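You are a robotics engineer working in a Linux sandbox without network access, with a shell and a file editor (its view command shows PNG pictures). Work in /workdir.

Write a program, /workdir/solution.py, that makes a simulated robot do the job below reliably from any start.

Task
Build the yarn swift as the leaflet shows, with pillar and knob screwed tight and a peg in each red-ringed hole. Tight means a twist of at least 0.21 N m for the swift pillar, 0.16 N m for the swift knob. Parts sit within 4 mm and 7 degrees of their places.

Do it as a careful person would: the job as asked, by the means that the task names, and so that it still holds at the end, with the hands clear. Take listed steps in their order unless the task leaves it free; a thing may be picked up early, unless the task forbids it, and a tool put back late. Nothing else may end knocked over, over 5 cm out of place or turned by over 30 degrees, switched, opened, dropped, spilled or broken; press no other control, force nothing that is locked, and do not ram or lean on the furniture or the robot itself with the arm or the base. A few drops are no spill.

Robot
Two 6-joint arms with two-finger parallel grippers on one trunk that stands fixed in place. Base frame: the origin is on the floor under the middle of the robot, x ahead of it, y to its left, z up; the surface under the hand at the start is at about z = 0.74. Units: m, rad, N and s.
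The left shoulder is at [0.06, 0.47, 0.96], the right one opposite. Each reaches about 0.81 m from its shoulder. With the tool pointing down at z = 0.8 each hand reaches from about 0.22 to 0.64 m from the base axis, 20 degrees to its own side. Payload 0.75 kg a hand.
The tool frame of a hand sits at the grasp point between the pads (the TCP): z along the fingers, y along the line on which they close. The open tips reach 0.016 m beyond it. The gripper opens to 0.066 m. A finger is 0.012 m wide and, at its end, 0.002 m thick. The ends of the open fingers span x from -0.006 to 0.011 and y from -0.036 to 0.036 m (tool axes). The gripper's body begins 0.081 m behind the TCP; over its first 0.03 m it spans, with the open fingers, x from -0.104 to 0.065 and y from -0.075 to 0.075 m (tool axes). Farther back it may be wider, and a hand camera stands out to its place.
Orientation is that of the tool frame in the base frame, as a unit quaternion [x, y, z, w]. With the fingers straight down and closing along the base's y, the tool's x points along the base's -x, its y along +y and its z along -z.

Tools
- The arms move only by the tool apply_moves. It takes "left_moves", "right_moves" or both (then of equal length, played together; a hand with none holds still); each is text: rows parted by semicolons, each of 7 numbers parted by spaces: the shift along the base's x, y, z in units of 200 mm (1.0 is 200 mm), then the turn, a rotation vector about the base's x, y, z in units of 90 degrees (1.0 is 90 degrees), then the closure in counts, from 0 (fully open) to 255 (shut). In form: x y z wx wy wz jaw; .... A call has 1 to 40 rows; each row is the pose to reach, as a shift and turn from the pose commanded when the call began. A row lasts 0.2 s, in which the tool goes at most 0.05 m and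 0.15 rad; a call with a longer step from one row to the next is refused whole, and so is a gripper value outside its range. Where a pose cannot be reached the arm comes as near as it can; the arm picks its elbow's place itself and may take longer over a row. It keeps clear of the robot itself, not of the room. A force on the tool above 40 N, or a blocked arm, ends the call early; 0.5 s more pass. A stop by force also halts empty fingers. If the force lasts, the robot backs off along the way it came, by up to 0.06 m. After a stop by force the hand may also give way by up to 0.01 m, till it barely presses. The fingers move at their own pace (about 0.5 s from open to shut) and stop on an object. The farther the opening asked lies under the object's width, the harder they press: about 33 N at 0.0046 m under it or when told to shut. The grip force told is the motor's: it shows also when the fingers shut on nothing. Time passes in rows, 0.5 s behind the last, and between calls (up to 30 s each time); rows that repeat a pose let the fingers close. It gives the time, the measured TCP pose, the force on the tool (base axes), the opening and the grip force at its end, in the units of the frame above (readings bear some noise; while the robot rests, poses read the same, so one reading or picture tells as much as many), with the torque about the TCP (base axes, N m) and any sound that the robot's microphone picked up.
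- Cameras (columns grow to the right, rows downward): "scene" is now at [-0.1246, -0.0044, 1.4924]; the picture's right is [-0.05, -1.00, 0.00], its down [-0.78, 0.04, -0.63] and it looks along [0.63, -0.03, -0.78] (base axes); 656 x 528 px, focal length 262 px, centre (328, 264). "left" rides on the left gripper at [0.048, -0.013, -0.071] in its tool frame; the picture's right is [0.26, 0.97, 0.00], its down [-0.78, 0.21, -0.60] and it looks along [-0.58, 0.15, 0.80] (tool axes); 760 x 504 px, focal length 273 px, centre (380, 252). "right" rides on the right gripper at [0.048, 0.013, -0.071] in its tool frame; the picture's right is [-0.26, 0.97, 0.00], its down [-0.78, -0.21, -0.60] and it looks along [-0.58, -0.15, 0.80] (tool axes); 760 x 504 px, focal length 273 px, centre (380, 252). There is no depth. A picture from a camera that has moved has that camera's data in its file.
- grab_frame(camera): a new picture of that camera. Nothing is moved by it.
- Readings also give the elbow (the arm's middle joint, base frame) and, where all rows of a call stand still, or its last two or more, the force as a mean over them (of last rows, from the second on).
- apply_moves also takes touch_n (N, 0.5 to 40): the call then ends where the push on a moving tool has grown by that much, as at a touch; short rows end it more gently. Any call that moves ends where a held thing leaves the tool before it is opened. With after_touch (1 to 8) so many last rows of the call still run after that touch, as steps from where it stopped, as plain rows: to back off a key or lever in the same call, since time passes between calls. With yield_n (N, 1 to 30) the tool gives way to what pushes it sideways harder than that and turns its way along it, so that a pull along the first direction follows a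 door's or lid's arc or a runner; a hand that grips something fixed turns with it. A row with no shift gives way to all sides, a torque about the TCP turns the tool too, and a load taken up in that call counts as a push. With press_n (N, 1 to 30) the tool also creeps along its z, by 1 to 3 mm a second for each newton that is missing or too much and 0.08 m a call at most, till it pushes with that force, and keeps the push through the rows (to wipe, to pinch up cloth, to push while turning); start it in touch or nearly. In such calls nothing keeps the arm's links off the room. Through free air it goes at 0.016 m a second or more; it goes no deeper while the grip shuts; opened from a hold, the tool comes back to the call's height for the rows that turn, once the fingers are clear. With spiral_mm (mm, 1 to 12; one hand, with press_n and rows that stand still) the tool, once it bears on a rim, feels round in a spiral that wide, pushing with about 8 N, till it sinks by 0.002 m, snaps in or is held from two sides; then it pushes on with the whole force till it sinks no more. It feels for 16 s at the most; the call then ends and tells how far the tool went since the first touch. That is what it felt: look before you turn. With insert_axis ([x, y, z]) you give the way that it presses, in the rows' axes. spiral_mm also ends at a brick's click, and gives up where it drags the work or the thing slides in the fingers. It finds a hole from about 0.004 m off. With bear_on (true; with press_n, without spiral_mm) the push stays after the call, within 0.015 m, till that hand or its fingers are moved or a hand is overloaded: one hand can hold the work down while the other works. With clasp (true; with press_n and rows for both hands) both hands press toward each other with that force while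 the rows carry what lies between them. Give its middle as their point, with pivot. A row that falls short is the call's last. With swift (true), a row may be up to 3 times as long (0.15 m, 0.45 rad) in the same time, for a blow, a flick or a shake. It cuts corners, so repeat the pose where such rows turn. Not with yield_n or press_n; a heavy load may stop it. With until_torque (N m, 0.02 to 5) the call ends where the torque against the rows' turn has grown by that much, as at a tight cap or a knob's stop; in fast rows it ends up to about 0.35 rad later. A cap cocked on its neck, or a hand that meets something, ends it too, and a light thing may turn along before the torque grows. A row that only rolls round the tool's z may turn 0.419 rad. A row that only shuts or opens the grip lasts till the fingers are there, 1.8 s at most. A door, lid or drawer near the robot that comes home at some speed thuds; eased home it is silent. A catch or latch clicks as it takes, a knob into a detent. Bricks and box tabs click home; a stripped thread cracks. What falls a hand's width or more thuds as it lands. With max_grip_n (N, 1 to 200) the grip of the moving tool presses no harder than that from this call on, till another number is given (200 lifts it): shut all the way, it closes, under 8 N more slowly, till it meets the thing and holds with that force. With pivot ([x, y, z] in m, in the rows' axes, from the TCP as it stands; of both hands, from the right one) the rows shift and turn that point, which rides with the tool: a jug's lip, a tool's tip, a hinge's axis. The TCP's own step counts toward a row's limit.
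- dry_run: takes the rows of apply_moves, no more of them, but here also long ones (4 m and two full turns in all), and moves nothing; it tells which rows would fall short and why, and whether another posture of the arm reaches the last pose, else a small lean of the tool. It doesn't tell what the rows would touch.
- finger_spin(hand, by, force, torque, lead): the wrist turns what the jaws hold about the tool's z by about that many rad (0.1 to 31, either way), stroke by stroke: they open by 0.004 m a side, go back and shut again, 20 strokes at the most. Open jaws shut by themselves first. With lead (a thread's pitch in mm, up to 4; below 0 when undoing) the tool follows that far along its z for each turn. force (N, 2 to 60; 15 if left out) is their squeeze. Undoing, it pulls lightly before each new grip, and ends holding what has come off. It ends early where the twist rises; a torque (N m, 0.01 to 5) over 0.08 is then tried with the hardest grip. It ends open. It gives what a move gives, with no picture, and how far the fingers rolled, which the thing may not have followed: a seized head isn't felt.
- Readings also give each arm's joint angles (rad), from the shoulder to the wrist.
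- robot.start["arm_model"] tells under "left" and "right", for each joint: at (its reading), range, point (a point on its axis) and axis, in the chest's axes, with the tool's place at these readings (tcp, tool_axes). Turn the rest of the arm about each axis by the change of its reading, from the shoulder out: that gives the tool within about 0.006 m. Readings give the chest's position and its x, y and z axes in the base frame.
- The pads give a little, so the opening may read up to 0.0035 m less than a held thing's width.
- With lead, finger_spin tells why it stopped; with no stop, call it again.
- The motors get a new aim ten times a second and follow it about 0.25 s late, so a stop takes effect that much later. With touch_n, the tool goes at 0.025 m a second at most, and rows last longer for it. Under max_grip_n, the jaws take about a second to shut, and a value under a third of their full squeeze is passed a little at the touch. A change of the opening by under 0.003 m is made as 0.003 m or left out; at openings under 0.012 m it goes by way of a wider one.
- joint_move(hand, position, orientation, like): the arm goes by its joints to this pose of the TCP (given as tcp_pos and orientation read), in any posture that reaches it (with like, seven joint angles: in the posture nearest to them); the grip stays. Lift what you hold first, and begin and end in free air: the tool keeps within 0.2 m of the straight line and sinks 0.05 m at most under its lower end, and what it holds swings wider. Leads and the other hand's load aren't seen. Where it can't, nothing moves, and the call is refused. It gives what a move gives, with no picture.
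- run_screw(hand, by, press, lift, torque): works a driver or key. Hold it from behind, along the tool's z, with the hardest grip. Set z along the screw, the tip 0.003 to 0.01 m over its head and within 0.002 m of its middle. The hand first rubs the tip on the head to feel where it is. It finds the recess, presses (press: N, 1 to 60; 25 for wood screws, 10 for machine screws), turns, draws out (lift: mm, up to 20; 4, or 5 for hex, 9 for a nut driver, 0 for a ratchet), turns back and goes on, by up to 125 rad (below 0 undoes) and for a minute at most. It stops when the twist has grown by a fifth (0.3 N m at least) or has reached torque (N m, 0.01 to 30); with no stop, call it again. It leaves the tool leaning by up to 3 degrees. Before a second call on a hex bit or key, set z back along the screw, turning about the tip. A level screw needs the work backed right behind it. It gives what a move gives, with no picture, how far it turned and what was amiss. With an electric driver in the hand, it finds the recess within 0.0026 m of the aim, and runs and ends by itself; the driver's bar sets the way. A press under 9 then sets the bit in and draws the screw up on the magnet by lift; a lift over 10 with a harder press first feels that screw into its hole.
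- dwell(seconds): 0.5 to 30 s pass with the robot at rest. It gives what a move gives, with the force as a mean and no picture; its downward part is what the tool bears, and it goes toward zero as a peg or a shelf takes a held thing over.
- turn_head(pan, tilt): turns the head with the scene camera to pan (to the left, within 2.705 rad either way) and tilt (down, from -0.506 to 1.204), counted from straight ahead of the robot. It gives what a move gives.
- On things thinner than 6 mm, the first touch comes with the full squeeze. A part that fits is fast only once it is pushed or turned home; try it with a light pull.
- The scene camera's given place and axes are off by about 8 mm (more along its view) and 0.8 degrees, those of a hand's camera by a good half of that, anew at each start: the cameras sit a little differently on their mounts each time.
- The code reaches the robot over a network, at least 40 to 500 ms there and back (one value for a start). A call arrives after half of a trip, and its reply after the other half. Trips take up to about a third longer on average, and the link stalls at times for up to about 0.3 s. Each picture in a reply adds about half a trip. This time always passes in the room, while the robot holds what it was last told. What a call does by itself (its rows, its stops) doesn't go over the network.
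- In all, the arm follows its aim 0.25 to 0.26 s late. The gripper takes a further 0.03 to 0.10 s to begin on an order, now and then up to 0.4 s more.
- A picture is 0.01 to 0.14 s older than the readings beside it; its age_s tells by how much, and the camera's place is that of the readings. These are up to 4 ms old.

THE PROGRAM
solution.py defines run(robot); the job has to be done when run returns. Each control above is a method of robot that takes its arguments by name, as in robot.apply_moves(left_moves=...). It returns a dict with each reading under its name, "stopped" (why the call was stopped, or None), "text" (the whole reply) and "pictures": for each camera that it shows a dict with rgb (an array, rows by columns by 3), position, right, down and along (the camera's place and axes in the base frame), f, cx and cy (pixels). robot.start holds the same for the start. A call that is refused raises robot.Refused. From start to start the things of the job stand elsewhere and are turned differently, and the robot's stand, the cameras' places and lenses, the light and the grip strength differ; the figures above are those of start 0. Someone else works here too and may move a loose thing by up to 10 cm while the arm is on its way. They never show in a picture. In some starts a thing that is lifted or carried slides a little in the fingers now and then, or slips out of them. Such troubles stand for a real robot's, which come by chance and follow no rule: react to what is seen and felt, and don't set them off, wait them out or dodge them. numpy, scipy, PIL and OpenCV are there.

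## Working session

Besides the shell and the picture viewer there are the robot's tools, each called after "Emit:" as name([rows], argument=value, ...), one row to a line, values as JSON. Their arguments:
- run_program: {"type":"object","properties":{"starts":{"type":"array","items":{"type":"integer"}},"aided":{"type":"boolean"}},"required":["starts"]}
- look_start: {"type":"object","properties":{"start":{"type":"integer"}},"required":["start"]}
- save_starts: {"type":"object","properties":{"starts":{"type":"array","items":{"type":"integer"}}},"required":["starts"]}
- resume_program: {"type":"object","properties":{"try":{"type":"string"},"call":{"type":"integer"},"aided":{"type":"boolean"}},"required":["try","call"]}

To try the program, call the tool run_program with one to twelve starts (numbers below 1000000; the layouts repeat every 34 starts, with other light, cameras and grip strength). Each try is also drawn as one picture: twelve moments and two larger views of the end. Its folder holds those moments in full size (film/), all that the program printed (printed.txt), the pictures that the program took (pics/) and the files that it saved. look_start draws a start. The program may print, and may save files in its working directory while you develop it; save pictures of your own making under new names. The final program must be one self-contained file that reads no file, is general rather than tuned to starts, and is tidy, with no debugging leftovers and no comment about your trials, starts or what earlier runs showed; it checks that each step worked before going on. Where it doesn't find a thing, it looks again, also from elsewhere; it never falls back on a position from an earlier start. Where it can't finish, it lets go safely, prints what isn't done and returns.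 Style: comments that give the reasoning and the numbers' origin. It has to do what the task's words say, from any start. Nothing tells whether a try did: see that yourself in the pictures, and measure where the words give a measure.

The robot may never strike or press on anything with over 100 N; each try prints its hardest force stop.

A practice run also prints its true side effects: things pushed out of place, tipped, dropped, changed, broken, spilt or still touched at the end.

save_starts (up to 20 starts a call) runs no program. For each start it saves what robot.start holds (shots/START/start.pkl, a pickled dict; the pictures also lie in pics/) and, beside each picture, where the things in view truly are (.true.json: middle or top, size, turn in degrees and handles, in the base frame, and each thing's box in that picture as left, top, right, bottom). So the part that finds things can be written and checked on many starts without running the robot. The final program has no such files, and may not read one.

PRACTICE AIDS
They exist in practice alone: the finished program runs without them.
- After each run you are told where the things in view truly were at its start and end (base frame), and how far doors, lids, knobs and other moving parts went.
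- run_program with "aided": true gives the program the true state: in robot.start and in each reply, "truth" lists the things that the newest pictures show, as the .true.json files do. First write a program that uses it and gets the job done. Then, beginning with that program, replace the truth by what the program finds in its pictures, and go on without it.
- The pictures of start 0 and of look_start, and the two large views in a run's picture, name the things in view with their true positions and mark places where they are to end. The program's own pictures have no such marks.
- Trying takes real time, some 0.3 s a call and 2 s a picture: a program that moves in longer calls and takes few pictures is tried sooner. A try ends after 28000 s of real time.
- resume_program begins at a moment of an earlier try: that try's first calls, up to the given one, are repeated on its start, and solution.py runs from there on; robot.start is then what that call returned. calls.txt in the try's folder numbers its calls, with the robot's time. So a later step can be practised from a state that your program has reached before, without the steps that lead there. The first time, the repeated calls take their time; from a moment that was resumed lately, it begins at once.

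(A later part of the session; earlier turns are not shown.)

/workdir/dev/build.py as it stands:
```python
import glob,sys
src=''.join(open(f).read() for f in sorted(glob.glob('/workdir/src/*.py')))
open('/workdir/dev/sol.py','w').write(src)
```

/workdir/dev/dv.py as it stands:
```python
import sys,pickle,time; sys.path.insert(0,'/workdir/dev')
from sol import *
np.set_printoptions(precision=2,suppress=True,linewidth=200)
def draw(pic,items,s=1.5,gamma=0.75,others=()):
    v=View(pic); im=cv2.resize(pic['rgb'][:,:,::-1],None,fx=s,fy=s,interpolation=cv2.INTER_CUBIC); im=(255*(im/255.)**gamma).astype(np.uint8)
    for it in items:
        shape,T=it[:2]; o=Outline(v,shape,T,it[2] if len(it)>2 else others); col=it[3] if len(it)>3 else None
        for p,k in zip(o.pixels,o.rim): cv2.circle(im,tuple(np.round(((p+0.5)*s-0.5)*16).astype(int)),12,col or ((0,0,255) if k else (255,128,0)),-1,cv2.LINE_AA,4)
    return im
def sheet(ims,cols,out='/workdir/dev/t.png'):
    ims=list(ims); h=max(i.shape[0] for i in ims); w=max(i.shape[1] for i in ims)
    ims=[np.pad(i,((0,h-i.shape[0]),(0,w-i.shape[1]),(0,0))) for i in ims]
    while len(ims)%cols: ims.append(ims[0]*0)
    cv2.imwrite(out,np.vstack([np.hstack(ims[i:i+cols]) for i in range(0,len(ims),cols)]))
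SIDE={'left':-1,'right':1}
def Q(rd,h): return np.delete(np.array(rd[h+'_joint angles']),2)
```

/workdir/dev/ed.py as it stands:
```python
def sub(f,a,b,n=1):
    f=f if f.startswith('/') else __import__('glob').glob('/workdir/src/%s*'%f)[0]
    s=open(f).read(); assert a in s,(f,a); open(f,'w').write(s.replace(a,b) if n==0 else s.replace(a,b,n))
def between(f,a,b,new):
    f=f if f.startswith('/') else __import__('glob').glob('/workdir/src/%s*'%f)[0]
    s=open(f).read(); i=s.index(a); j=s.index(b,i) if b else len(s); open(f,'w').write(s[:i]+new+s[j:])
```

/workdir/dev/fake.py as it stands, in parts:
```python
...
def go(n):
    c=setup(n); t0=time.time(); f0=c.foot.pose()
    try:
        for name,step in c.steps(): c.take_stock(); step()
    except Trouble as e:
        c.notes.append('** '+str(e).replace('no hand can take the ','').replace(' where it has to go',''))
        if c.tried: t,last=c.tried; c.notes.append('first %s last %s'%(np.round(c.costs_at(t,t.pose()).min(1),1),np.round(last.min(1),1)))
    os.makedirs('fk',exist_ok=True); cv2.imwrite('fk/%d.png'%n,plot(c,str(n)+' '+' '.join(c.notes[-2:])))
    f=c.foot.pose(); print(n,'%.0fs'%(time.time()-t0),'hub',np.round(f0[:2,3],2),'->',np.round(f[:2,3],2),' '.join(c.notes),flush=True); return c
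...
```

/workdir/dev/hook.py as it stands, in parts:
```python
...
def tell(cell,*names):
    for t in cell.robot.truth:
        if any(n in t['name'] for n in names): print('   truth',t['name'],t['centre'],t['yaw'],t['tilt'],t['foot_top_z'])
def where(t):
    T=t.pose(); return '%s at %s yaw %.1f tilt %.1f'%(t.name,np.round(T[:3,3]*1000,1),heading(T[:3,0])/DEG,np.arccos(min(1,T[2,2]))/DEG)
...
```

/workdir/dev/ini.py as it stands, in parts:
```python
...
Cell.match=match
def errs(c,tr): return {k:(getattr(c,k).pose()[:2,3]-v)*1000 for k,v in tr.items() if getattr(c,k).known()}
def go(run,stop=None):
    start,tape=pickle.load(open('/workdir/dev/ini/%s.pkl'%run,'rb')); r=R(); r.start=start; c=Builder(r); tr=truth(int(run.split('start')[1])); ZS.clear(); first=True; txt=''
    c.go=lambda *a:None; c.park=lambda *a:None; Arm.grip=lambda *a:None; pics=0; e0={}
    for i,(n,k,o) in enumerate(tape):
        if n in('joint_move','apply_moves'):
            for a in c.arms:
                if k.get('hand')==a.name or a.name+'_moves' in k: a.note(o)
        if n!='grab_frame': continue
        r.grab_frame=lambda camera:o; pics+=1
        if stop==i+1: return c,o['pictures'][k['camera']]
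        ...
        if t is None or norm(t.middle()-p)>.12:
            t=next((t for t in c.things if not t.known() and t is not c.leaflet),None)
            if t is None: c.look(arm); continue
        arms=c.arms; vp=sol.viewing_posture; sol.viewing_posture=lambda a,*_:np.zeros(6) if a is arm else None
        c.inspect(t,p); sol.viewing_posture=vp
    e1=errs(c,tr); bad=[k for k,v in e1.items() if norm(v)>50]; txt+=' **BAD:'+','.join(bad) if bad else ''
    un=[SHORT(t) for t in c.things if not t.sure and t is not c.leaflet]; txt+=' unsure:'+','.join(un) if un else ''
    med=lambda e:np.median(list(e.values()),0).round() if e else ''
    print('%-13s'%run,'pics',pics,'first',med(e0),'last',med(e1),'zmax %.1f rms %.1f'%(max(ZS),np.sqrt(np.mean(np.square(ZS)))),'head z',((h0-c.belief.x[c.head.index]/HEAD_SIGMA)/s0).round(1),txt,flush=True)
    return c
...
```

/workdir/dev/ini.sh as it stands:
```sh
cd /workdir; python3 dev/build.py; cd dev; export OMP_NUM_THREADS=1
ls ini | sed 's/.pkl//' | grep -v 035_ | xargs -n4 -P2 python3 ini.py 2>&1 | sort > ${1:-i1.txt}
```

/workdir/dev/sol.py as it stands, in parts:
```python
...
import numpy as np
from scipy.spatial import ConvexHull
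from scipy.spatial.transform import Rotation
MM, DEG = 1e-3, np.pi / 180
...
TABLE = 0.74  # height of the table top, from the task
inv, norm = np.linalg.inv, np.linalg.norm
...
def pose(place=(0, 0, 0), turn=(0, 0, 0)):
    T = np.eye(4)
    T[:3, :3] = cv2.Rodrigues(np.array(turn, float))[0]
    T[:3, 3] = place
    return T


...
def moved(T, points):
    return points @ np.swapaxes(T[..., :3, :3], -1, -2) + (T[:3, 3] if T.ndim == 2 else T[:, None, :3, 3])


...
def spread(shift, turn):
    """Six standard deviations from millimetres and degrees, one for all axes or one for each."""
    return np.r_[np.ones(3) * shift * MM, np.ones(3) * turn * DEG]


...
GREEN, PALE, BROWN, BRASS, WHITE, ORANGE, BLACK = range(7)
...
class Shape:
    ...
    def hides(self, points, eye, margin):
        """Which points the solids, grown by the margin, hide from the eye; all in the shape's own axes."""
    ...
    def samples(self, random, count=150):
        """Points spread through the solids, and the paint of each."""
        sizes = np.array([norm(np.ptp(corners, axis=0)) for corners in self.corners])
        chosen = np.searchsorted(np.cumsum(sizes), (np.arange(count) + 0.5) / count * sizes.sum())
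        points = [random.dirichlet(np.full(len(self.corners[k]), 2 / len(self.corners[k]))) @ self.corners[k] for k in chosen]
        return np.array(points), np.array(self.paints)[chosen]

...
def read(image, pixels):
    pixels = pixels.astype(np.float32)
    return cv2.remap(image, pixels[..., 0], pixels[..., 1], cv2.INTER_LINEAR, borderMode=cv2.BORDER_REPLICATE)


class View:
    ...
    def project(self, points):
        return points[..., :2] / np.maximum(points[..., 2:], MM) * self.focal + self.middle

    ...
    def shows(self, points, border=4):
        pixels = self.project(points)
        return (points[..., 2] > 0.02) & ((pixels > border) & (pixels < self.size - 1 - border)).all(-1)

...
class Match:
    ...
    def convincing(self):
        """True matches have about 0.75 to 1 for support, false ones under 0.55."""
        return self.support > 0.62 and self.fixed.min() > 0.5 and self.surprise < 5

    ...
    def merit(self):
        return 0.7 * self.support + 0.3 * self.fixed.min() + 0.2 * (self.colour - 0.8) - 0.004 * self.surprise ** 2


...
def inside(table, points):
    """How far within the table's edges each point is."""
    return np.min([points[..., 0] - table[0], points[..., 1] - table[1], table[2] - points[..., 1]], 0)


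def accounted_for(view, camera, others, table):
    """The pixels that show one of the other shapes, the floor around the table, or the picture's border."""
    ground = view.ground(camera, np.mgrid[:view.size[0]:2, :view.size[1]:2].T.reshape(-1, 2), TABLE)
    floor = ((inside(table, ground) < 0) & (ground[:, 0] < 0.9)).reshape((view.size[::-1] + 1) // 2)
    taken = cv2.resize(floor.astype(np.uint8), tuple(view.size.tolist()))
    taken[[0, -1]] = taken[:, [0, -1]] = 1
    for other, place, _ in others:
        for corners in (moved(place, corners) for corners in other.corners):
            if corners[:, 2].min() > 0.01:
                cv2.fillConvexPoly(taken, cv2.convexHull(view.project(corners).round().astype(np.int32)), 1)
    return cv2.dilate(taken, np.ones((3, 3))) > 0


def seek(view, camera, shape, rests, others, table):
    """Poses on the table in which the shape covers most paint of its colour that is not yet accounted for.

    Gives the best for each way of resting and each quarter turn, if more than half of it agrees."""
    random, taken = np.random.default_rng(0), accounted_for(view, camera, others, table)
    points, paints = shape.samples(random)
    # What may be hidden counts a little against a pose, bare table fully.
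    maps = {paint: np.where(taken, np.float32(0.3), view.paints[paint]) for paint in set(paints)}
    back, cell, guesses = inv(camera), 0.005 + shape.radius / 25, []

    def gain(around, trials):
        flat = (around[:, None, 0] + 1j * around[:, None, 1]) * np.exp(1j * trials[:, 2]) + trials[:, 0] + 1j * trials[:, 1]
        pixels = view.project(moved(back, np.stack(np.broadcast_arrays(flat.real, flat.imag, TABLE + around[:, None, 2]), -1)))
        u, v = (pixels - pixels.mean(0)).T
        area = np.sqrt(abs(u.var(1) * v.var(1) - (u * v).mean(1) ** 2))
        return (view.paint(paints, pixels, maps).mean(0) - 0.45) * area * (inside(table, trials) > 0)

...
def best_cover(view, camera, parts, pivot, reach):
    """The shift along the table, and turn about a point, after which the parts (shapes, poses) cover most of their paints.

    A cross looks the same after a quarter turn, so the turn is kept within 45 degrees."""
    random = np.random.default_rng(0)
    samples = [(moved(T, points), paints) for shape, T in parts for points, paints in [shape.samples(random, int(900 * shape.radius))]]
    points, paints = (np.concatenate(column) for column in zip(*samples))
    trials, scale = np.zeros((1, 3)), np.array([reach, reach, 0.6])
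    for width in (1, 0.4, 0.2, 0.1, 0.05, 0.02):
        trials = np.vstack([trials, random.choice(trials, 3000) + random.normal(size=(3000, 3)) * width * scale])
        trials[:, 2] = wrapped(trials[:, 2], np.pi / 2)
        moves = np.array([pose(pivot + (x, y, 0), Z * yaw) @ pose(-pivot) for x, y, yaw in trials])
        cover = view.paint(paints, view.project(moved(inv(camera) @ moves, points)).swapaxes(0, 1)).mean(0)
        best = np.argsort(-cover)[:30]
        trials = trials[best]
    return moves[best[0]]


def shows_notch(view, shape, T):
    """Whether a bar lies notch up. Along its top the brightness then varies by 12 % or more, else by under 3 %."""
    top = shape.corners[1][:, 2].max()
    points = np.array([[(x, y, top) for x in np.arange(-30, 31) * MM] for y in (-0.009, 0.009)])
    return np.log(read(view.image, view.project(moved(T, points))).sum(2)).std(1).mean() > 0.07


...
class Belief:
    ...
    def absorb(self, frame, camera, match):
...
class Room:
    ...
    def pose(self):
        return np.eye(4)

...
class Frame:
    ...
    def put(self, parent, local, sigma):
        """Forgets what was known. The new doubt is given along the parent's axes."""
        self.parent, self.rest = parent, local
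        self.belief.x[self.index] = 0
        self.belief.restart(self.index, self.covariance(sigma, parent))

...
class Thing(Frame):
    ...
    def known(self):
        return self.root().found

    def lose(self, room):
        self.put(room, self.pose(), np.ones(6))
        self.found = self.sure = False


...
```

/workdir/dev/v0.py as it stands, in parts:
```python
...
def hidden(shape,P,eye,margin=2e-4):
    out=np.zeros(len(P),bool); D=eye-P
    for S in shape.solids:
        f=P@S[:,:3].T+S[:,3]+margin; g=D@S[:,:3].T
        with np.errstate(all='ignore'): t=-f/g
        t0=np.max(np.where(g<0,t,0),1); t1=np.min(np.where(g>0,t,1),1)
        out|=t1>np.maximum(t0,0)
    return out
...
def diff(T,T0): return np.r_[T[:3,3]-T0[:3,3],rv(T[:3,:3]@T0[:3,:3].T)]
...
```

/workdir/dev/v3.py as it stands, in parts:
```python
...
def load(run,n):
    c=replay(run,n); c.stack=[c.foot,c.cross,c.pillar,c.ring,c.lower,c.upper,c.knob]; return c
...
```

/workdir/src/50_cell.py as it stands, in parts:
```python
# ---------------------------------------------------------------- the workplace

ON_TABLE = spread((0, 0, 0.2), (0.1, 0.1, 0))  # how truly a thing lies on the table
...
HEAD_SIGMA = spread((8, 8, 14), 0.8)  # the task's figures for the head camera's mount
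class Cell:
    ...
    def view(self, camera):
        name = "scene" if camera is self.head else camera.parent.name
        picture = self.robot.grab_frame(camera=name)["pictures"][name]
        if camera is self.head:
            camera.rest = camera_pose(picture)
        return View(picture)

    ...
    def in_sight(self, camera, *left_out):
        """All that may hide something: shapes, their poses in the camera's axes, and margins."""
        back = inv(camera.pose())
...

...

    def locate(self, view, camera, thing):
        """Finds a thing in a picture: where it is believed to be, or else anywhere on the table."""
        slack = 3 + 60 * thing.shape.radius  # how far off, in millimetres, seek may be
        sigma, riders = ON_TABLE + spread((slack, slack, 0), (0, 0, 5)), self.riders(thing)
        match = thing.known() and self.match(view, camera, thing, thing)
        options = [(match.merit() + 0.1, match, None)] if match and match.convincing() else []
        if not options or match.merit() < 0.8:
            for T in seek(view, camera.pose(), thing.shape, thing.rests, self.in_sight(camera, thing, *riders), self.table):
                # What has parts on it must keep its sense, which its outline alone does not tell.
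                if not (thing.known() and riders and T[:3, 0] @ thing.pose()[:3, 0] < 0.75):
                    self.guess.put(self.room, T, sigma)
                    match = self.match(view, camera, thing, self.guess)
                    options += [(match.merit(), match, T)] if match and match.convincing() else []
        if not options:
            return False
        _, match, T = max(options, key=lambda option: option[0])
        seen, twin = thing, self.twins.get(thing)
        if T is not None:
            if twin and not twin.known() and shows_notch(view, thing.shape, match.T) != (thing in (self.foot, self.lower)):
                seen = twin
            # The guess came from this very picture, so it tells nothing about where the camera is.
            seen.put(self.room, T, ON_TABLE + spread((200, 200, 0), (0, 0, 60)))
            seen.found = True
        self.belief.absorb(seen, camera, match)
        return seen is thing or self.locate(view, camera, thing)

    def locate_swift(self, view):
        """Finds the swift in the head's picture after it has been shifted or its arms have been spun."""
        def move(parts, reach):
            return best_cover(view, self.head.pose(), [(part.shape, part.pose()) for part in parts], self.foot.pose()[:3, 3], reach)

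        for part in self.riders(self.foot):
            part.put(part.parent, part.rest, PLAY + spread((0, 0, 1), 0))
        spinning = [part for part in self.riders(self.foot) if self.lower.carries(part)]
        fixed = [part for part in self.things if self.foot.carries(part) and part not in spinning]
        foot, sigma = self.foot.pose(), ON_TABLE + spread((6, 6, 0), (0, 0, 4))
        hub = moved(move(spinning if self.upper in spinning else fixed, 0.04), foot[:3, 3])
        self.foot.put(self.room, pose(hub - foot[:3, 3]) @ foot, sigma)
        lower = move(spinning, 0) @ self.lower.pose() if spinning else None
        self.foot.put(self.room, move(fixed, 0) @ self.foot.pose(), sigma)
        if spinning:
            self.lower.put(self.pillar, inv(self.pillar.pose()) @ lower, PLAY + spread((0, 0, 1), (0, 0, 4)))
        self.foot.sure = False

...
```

View /workdir/dev/t.png

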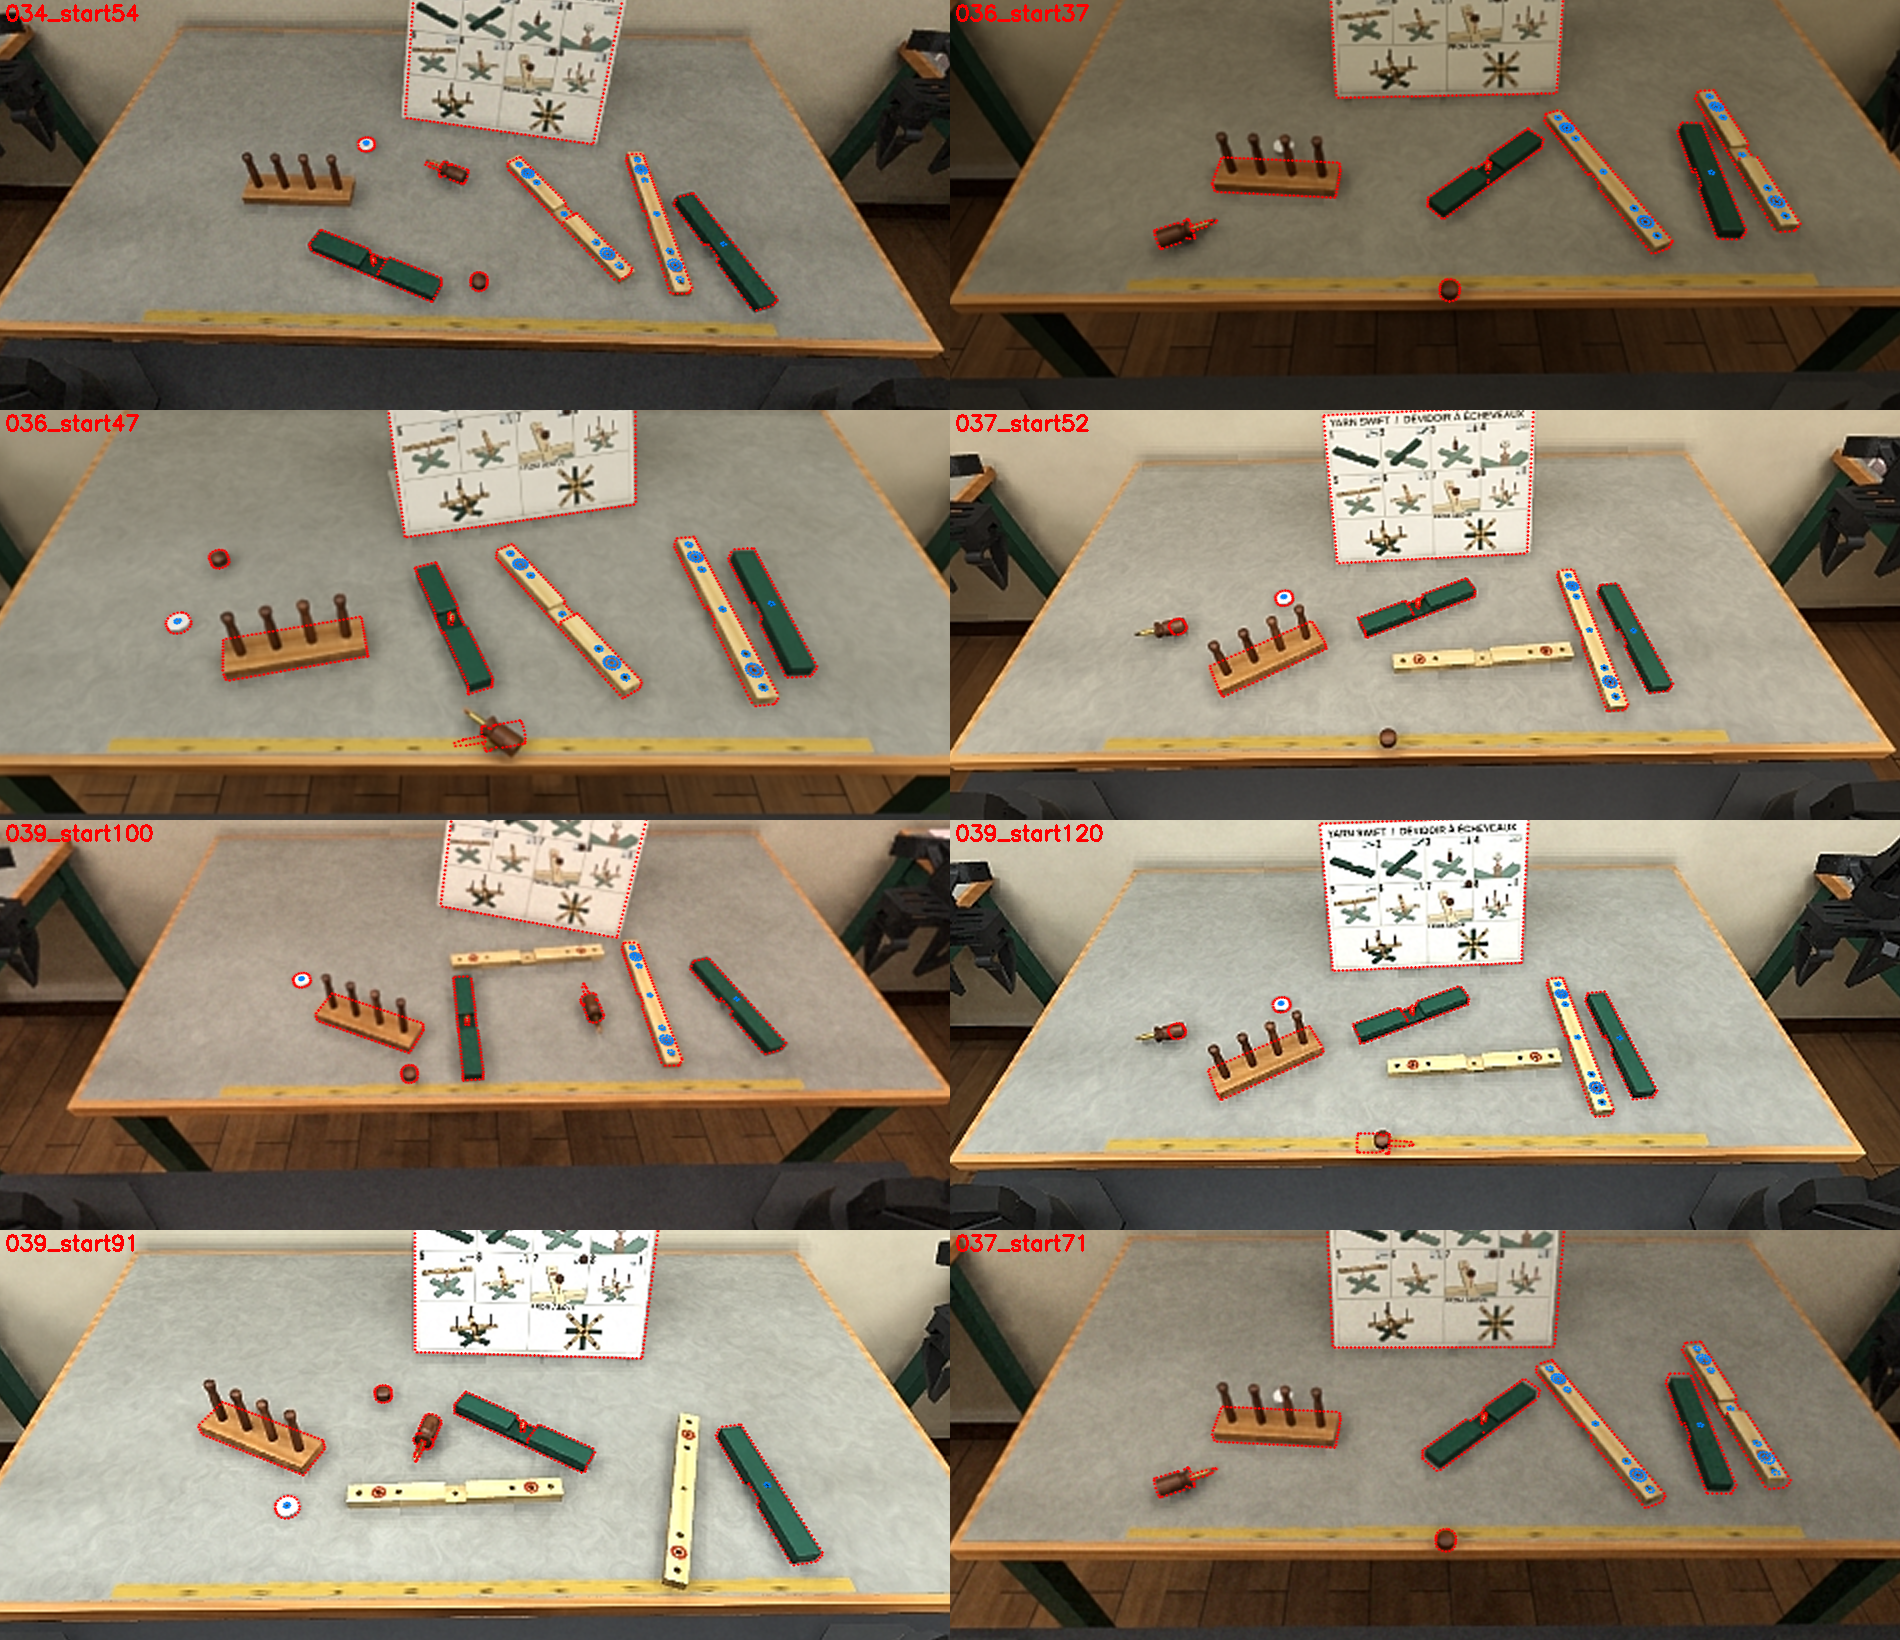

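```bash
cd /workdir/dev; export OMP_NUM_THREADS=1; python3 - <<'E'
from ed import *
between('30','def accounted_for','    for other, place, _ in others:','''def accounted_for(view, camera, others, table, border):
    """The pixels that show one of the other shapes, a border of the table and the floor around it, or the picture's edge."""
    ground = view.ground(camera, np.mgrid[:view.size[0]:2, :view.size[1]:2].T.reshape(-1, 2), TABLE)
    floor = ((inside(table, ground) < border) & (ground[:, 0] < 0.9)).reshape((view.size[::-1] + 1) // 2)
    taken = cv2.resize(floor.astype(np.uint8), tuple(view.size.tolist()))
    taken[[0, -1]] = taken[:, [0, -1]] = 1
''')
between('30',"    random, taken = np.random.default_rng(0), accounted_for","    back, cell, guesses",'''    random = np.random.default_rng(0)
    points, paints = shape.samples(random)
    # What may be hidden counts a little against a pose, bare table fully. So do the table's wooden rim and
    # the yellow tape measure along it, which together are 5 cm wide, where they have the colour that is sought.
    maps = {paint: np.where(accounted_for(view, camera, others, table, 0.055 * (paint in (PALE, BRASS, ORANGE))),
                            np.float32(0.3), view.paints[paint]) for paint in set(paints)}
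''')
between('30','def shows_notch','# ------','''def shows_notch(view, shape, T, others):
    """Whether a bar lies notch up; None if its middle is hidden.

    Along its top the brightness then varies by 12 % or more, else by under 3 %."""
    top = shape.corners[1][:, 2].max()
    points = moved(T, np.array([[(x, y, top) for x in np.arange(-30, 31) * MM] for y in (-0.009, 0.009)]))
    if not view.shows(points).all() or any(other.hides(moved(inv(place), points.reshape(-1, 3)), inv(place)[:3, 3], 2 * MM).any()
                                           for other, place, _ in others):
        return None
    return np.log(read(view.image, view.project(points)).sum(2)).std(1).mean() > 0.07


''')
between('50','    def locate(self','    def locate_swift','''    def locate(self, view, camera, thing, sort=True):
        """Finds a thing in a picture: where it is believed to be, or else anywhere on the table."""
        slack = 3 + 60 * thing.shape.radius  # how far off, in millimetres, seek may be
        riders, twin = self.riders(thing), self.twins.get(thing)
        # Loose bars of a colour differ only in their notches, which the hands' cameras see better than the head's.
        sort = sort and twin and twin.parent is self.room and not (riders or self.riders(twin) or twin.sure and camera is self.head)

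        def named(match):
            notch = shows_notch(view, thing.shape, match.T, self.in_sight(camera, thing, twin))
            return None if notch is None else thing if notch == (thing in (self.foot, self.lower)) else twin

        match = thing.known() and self.match(view, camera, thing, thing)
        options = [(match.merit() + 0.1, match, None)] if match and match.convincing() else []
        if not options or match.merit() < 0.8:
            for T in seek(view, camera.pose(), thing.shape, thing.rests, self.in_sight(camera, thing, *riders), self.table):
                # What has parts on it must keep its sense, which its outline alone does not tell.
                if not (thing.known() and riders and T[:3, 0] @ thing.pose()[:3, 0] < 0.75):
                    self.guess.put(self.room, T, ON_TABLE + spread((slack, slack, 0), (0, 0, 5)))
                    match = self.match(view, camera, thing, self.guess)
                    if match and match.convincing() and (not sort or named(match)):
                        options.append((match.merit(), match, T))
        if not options:
            return False
        _, match, T = max(options, key=lambda option: option[0])
        seen = sort and named(match) or thing
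        if seen is twin and T is None:
            T = thing.pose()
            thing.lose(self.room)
        if T is not None:
            # The guess came from this very picture, so it tells nothing about where the camera is.
            seen.put(self.room, T, ON_TABLE + spread((200, 200, 0), (0, 0, 60)))
            seen.found, seen.sure = True, seen is twin and camera is not self.head
        self.belief.absorb(seen, camera, match)
        return seen is thing or self.locate(view, camera, thing, sort=False)

''')
sub('/workdir/dev/ini.py',"def errs(","""NT=[]
def shows_notch(view,shape,T,others):
    o=sn0(view,shape,T,others); top = shape.corners[1][:, 2].max()
    points = moved(T, np.array([[(x, y, top) for x in np.arange(-30, 31) * MM] for y in (-0.009, 0.009)]))
    v='-' if o is None else '%d'%(100*np.log(read(view.image, view.project(points)).sum(2)).std(1).mean())
    NT.append(('H' if view.size[0]<700 else '')+'gp'[shape.paint]+v); return o
sn0=sol.shows_notch; sol.shows_notch=shows_notch
def errs(""")
sub('/workdir/dev/ini.py',"ZS.clear();","ZS.clear(); NT.clear();")
sub('/workdir/dev/ini.py',"'head z',((h0-c.belief.x[c.head.index]/HEAD_SIGMA)/s0).round(1),txt","' '.join(dict.fromkeys(NT)),txt")
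E
time bash ini.sh i3.txt; cut -c1-22,50-250 i3.txt
```

```text
034_start36   pics 9 f-0.] zmax 2.3 rms 1.2 Hg1 Hp1 g25 g8 p15 g- p1 g35  unsure:cross
034_start40   pics 9 f.] zmax 2.9 rms 1.4 Hg19 Hg1 Hp1 Hp12 g23 g3 p13 p2 
034_start42   pics 9 f.] zmax 1.5 rms 0.9 Hg1 Hg29 Hg30 Hp0 Hp18 g25 g5 p30 p1 
034_start54   pics 9 f   1.] zmax 3.1 rms 1.5 Hg2 Hp15 Hp1 g27 g4 p18 p1 
036_start35   pics 9 f.] zmax 3.1 rms 1.5 Hg1 Hg20 Hp15 Hp1 g22 g4 p18 p2 
036_start37   pics 11 ] zmax 2.5 rms 1.4 Hg1 Hp0 Hp16 g19 g6 p20 p1  HEADBAD:ring **BAD:ring unsure:ring
036_start39   pics 9 f.] zmax 4.0 rms 1.6 Hg17 Hg1 Hg2 Hp1 g23 g0 p13 p1 
036_start41   pics 9 f.] zmax 3.2 rms 1.6 Hg15 Hg1 Hp11 Hp1 Hp12 g36 g1 p16 p1 
036_start43   pics 9 f-0.] zmax 2.5 rms 1.2 Hg22 Hg1 Hp1 Hp13 g24 g4 p20 p2 
036_start44   pics 9 f.] zmax 3.4 rms 1.4 Hg2 Hp0 g17 g1 p12 p0 
036_start47   pics 12 9.] zmax 2.3 rms 1.4 Hg0 Hp0 g22 g3 p13 p1  HEADBAD:knob **BAD:knob
036_start50   pics 9 f zmax 2.3 rms 1.1 Hg1 Hg26 Hp0 Hp10 g17 g3 p13 p1 
036_start56   pics 9 f  -8.] zmax 2.9 rms 1.4 Hg17 Hg2 Hp1 g17 g2 p13 p1 
036_start59   pics 9 f zmax 2.8 rms 1.3 Hg2 Hp11 Hp1 g27 g5 p15 p1 
036_start70   pics 9 f-2.] zmax 2.9 rms 1.4 Hg1 Hp1 g23 g9 p15 g- p2 g30  unsure:cross
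036_start88   pics 9 f.] zmax 2.6 rms 1.3 Hg17 Hg2 Hp21 Hp2 Hp1 g28 g3 p19 p1 
037_start104  pics 9 f-2.] zmax 2.2 rms 1.4 Hg1 Hp1 g21 g7 p15 g- p1 g33  unsure:cross
037_start45   pics 9 f-1.] zmax 2.1 rms 1.2 Hg1 Hp1 Hp14 g22 g12 p13 g32 p1 g-  unsure:cross
037_start46   pics 9 f.] zmax 3.8 rms 1.6 Hg20 Hg19 Hg1 Hp1 g27 g3 p22 p1 
037_start48   pics 9 f.] zmax 4.1 rms 2.1 Hg1 Hg2 Hg18 Hp1 Hp18 g18 g3 p19 p1 
037_start49   pics 9 f-1.] zmax 3.1 rms 1.4 Hg21 Hg1 Hp1 g22 g3 p13 p1 
037_start51   pics 9 f zmax 1.5 rms 0.8 Hg1 Hg20 Hg2 Hp1 g20 g2 p16 p2 
037_start52   pics 17 . -14.] zmax 2.2 rms 1.4 Hg1 Hg23 Hp0 Hp10 g18 g5 p16 p1  HEADBAD:knob **BAD:knob
037_start53   pics 9 f -10.] zmax 2.8 rms 1.5 Hg19 Hg1 Hp1 Hp14 Hp0 g28 g2 p16 p1 
037_start61   pics 9 f -12.] zmax 1.8 rms 1.1 Hg1 Hg2 Hp0 Hp1 Hp13 g19 g2 p25 p2 
037_start62   pics 9 f.] zmax 2.7 rms 1.5 Hg2 Hp0 Hp16 g27 g7 p12 g28 p1 g-  unsure:cross
037_start71   pics 9 f.] zmax 2.7 rms 1.4 Hg1 Hp1 Hp15 g20 g6 p18 p1  headmiss:ring
037_start93   pics 9 f.] zmax 2.7 rms 1.2 Hg0 Hp14 Hp0 g28 g6 p15 p2 
038_start55   pics 9 f.] zmax 3.2 rms 1.3 Hg23 Hg1 Hp1 Hp13 g18 g2 p21 p1 
038_start57   pics 9 f.] zmax 2.5 rms 1.2 Hg3 Hp20 Hp2 g19 g4 p17 p1 
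038_start58   pics 9 f.] zmax 2.1 rms 1.1 Hg1 Hg22 Hg0 Hp16 Hp0 g27 g2 p26 p1 
038_start60   pics 9 f -10.] zmax 2.6 rms 1.1 Hg0 Hg15 Hp0 Hp1 Hp12 g23 g2 p15 p2 
038_start63   pics 9 f.] zmax 3.5 rms 1.6 Hg20 Hg0 Hp0 Hp10 g23 g1 p14 p1 
038_start64   pics 9 f.] zmax 1.8 rms 1.0 Hg1 Hg24 Hp0 g22 g2 p16 p1 
038_start65   pics 9 f   4.] zmax 2.9 rms 1.3 Hg21 Hg0 Hp0 Hp14 g22 g1 p20 p1 
038_start66   pics 9 f12.] zmax 3.2 rms 1.4 Hg0 Hg20 Hg1 Hp0 Hp8 g24 g2 p20 p1 
038_start67   pics 9 f-4.] zmax 7.8 rms 2.4 Hg0 Hg27 Hp0 g25 g2 p16 p1 
038_start82   pics 9 f zmax 2.7 rms 1.4 Hg19 Hg1 Hg20 Hp0 g20 g3 p24 p1 
038_start86   pics 31 . -13.] zmax 2.8 rms 1.2 Hg1 Hg24 Hp0 Hp13 Hp12 g21 g4 p1 p14  HEADBAD:knob **BAD:knob
038_start96   pics 9 f-2.] zmax 2.5 rms 1.3 Hg3 Hp0 g31 g9 p16 g33 p2 g-  unsure:cross
039_start100  pics 11 2.] zmax 3.4 rms 1.2 Hg2 Hg18 Hp0 Hp10 g23 g3 p1 p23 
039_start120  pics 19 . -13.] zmax 2.2 rms 1.0 Hg1 Hg22 Hp0 Hp11 g21 g4 p1 p19  HEADBAD:knob **BAD:knob
039_start68   pics 9 f-2.] zmax 1.9 rms 0.9 Hg1 Hg21 Hp12 Hp0 g21 g1 p21 p2 
039_start69   pics 9 f.] zmax 2.8 rms 1.4 Hg0 Hg23 Hp0 Hp20 g24 g7 p15 p1  **BAD:foot,cross
039_start72   pics 9 f zmax 1.5 rms 0.9 Hg1 Hg18 Hg2 Hp0 Hp13 g21 g2 p15 p2  headmiss:ring
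039_start73   pics 13 4.] zmax 2.7 rms 1.2 Hg16 Hg15 Hg2 Hp0 g24 g2 p18 p2 
039_start74   pics 9 f-9.] zmax 4.1 rms 2.0 Hg15 Hg1 Hp0 Hp13 Hp1 g24 g2 p14 p1 
039_start75   pics 9 f.] zmax 3.5 rms 1.6 Hg16 Hg0 Hp14 Hp0 g38 g4 p13 p1 
039_start76   pics 9 f.] zmax 1.3 rms 0.9 Hg1 Hg27 Hp0 Hp15 g23 g5 p27 p1 
039_start77   pics 9 f-1.] zmax 2.9 rms 1.3 Hg25 Hg2 Hp1 Hp12 g25 g4 p16 p1 
039_start89   pics 9 f.] zmax 2.9 rms 1.3 Hg20 Hg2 Hp0 Hp14 g21 g3 p20 p1 
039_start91   pics 9 f.] zmax 4.4 rms 1.7 Hg1 Hp14 Hp0 g17 g4 p0 p17 
real	2m12.064s
user	4m4.747s
sys	0m6.844s
```

```bash
cd /workdir/dev; export OMP_NUM_THREADS=1; cat > v9.py <<'E'
from ini import *
import ini
L=[]
def sn(view,shape,T,others):
    o=sn0(view,shape,T,others)
    if o is not None:
        top = shape.corners[1][:, 2].max()
        points = moved(T, np.array([[(x, y, top) for x in np.arange(-30, 31) * MM] for y in (-0.009, 0.009)]))
        v=np.log(read(view.image, view.project(points)).sum(2)); L.append((view.size[0]<700,shape.paint,v)); 
        o=(v[:,8:]-v[:,:-8]).std(1).mean()>.07
    return o
sol.shows_notch=sn
for run in sys.argv[2:]: go(run)
pickle.dump(L,open('nt%s.pkl'%sys.argv[1],'wb'))
E
R=$(ls ini | sed 's/.pkl//' | grep -v 035_); python3 v9.py 0 $(echo $R | cut -d' ' -f1-26) > a0.txt & python3 v9.py 1 $(echo $R | cut -d' ' -f27-) > a1.txt; wait; grep -h 'BAD\|unsure' a0.txt a1.txt | cut -c1-200; python3 - <<'E'
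import pickle,numpy as np
from scipy.signal import detrend
L=pickle.load(open('nt0.pkl','rb'))+pickle.load(open('nt1.pkl','rb'))
for name,f in dict(detr=lambda v:detrend(v).std(1).mean(),diff8=lambda v:(v[:,8:]-v[:,:-8]).std(1).mean()).items():
  for h in (1,0):
    for p in (0,1):
        a=np.sort([f(v) for hh,pp,v in L if hh==h and pp==p]); k=np.diff(np.log(a+.01)).argmax(); print(name,h,p,len(a),(a[k-3:k+5]*100).round(1),k)
E
```

```text
036_start37   pics 11 first [4. 5.] last [ 1. -5.] zmax 2.5 rms 1.4   HEADBAD:ring **BAD:ring unsure:ring
036_start47   pics 12 first [ 3. 22.] last [12.  9.] zmax 2.3 rms 1.4   HEADBAD:knob **BAD:knob
037_start52   pics 17 first [-40. -19.] last [-22. -14.] zmax 2.2 rms 1.4   HEADBAD:knob **BAD:knob
038_start86   pics 31 first [-27. -11.] last [-22. -13.] zmax 2.8 rms 1.2   HEADBAD:knob **BAD:knob
039_start120  pics 19 first [-24.  -7.] last [-22. -13.] zmax 2.2 rms 1.0   HEADBAD:knob **BAD:knob
detr 1 0 414 [ 2.9  2.9  2.9  2.9 15.2 15.2 15.2 15.5] 294
detr 1 1 390 [ 1.2  1.5  1.5  1.6  8.9  9.   9.  10.1] 287
detr 0 0 104 [ 2.8  2.8  2.8  3.7 17.4 17.5 17.6 17.7] 51
detr 0 1 104 [ 1.1  1.4  1.4  1.8 12.5 13.  13.  13.5] 51
diff8 1 0 414 [ 3.9  3.9  3.9  4.  16.4 16.4 16.5 16.6] 294
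diff8 1 1 390 [ 2.   2.1  2.1  2.2  9.8  9.9  9.9 10.6] 287
diff8 0 0 104 [ 3.9  4.1  4.3  5.  26.2 26.8 26.9 27.1] 51
diff8 0 1 104 [ 1.5  1.6  1.7  1.7 19.7 20.1 20.2 20.5] 51
```

```bash
cd /workdir/dev; export OMP_NUM_THREADS=1; python3 - <<'E'
from ed import *
sub('30',"Along its top the brightness then varies by 12 % or more, else by under 3 %.","Apart from the even fading of its gloss, the brightness along its top then varies by 9 % or more, else by under 4 %.")
sub('30',"return np.log(read(view.image, view.project(points)).sum(2)).std(1).mean() > 0.07","return detrend(np.log(read(view.image, view.project(points)).sum(2))).std(1).mean() > 0.06")
sub('10',"from scipy.spatial import ConvexHull","from scipy.signal import detrend\nfrom scipy.spatial import ConvexHull")
from dv import *
sheet([cv2.resize(cv2.imread('fk/%d.png'%n),None,fx=1.4,fy=1.4) for n in (226,294,430,427,428,100)],3)
E
cd ..; python3 dev/build.py; cut -c1-250 runs/036_start56/printed.txt
```

```text
Trouble: the left camera does not show the lower arm where it should be.
The yarn swift is built.
```

View /workdir/dev/t.png

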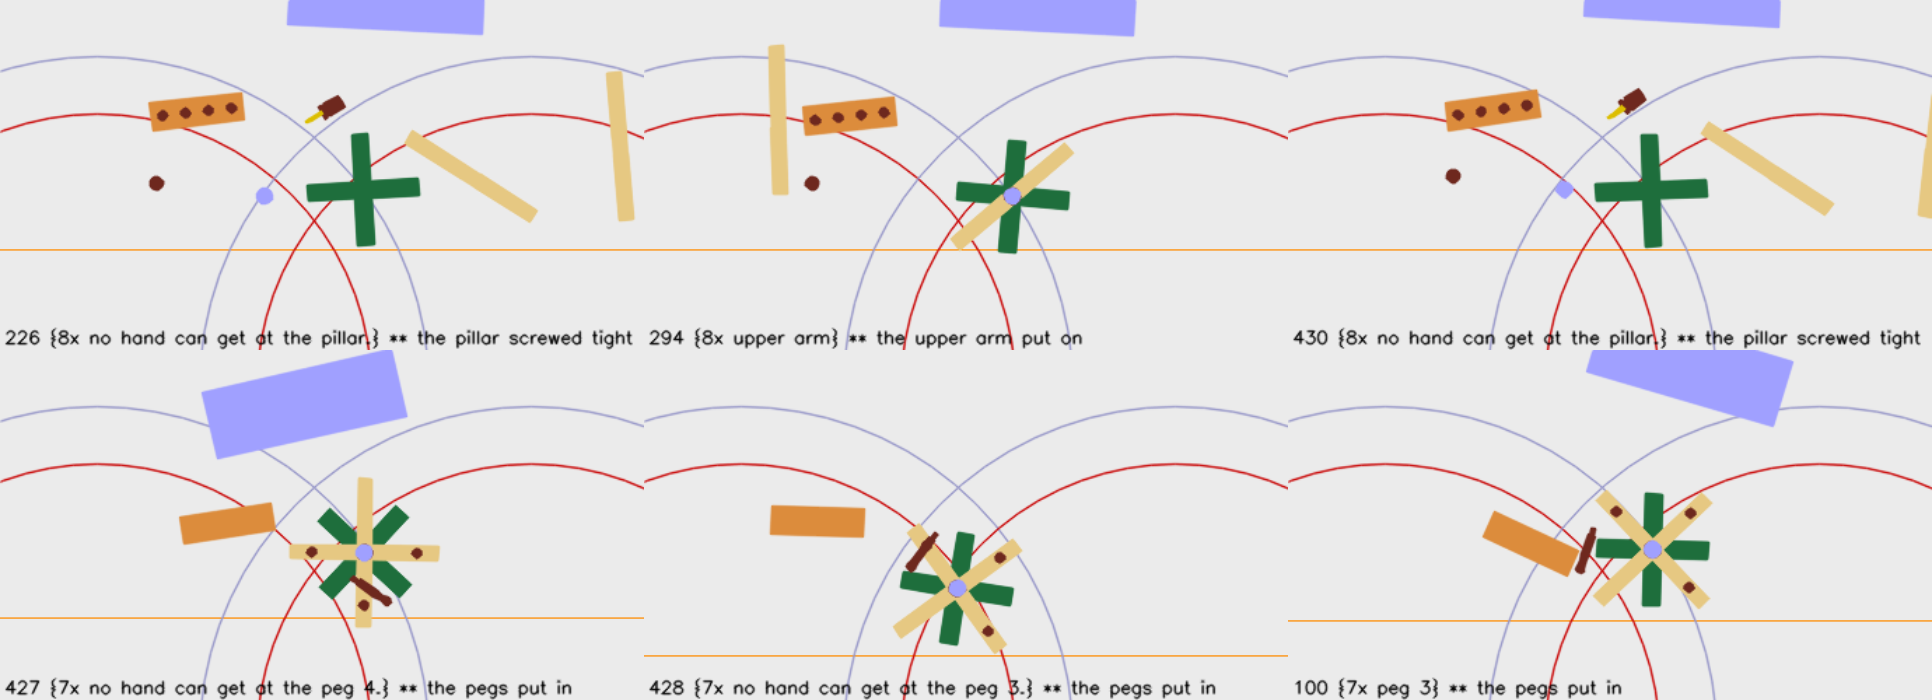

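```bash
cd /workdir; ls; wc -l src/*; df -h /workdir | tail -1; cat dev/mk.py; ls runs | tail -30
```

```text
dev
pics
runs
shots
solution.py
src
src_039
src_bak1
src_bak2
src_bak3
start0
   142 src/10_geometry.py
   171 src/20_shapes.py
   427 src/30_vision.py
   203 src/40_arm.py
   114 src/45_parts.py
   182 src/50_cell.py
   197 src/60_plan.py
   109 src/65_find.py
    97 src/70_skills.py
   140 src/75_fit.py
   282 src/80_build.py
  2064 total
/dev/vda        252G   19G   63G  23% /
"""solution.py = the program, with (default) or without (arg 'final') a recorder of the robot's replies"""
import subprocess,sys
subprocess.run(['python3','/workdir/dev/build.py']); s=open('/workdir/dev/sol.py').read()
if sys.argv[1:]!=['final']: s+='''

class Recorder:
    def __init__(self, robot):
        self.robot, self.start, self.Refused, self.tape = robot, robot.start, robot.Refused, []

    def __getattr__(self, name):
        def call(**arguments):
            reply = getattr(self.robot, name)(**arguments)
            self.tape.append((name, arguments, reply))
            return reply
        return call


def run(robot, job=run):
    import pickle
    recorder = Recorder(robot)
    try:
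        job(recorder)
    finally:
        pickle.dump((robot.start, recorder.tape), open("rec.pkl", "wb"))
'''
open('/workdir/solution.py','w').write(s)
037_start52
037_start53
037_start61
037_start62
037_start71
037_start93
038_start55
038_start57
038_start58
038_start60
038_start63
038_start64
038_start65
038_start66
038_start67
038_start82
038_start86
038_start96
039_start100
039_start120
039_start68
039_start69
039_start72
039_start73
039_start74
039_start75
039_start76
039_start77
039_start89
039_start91
```

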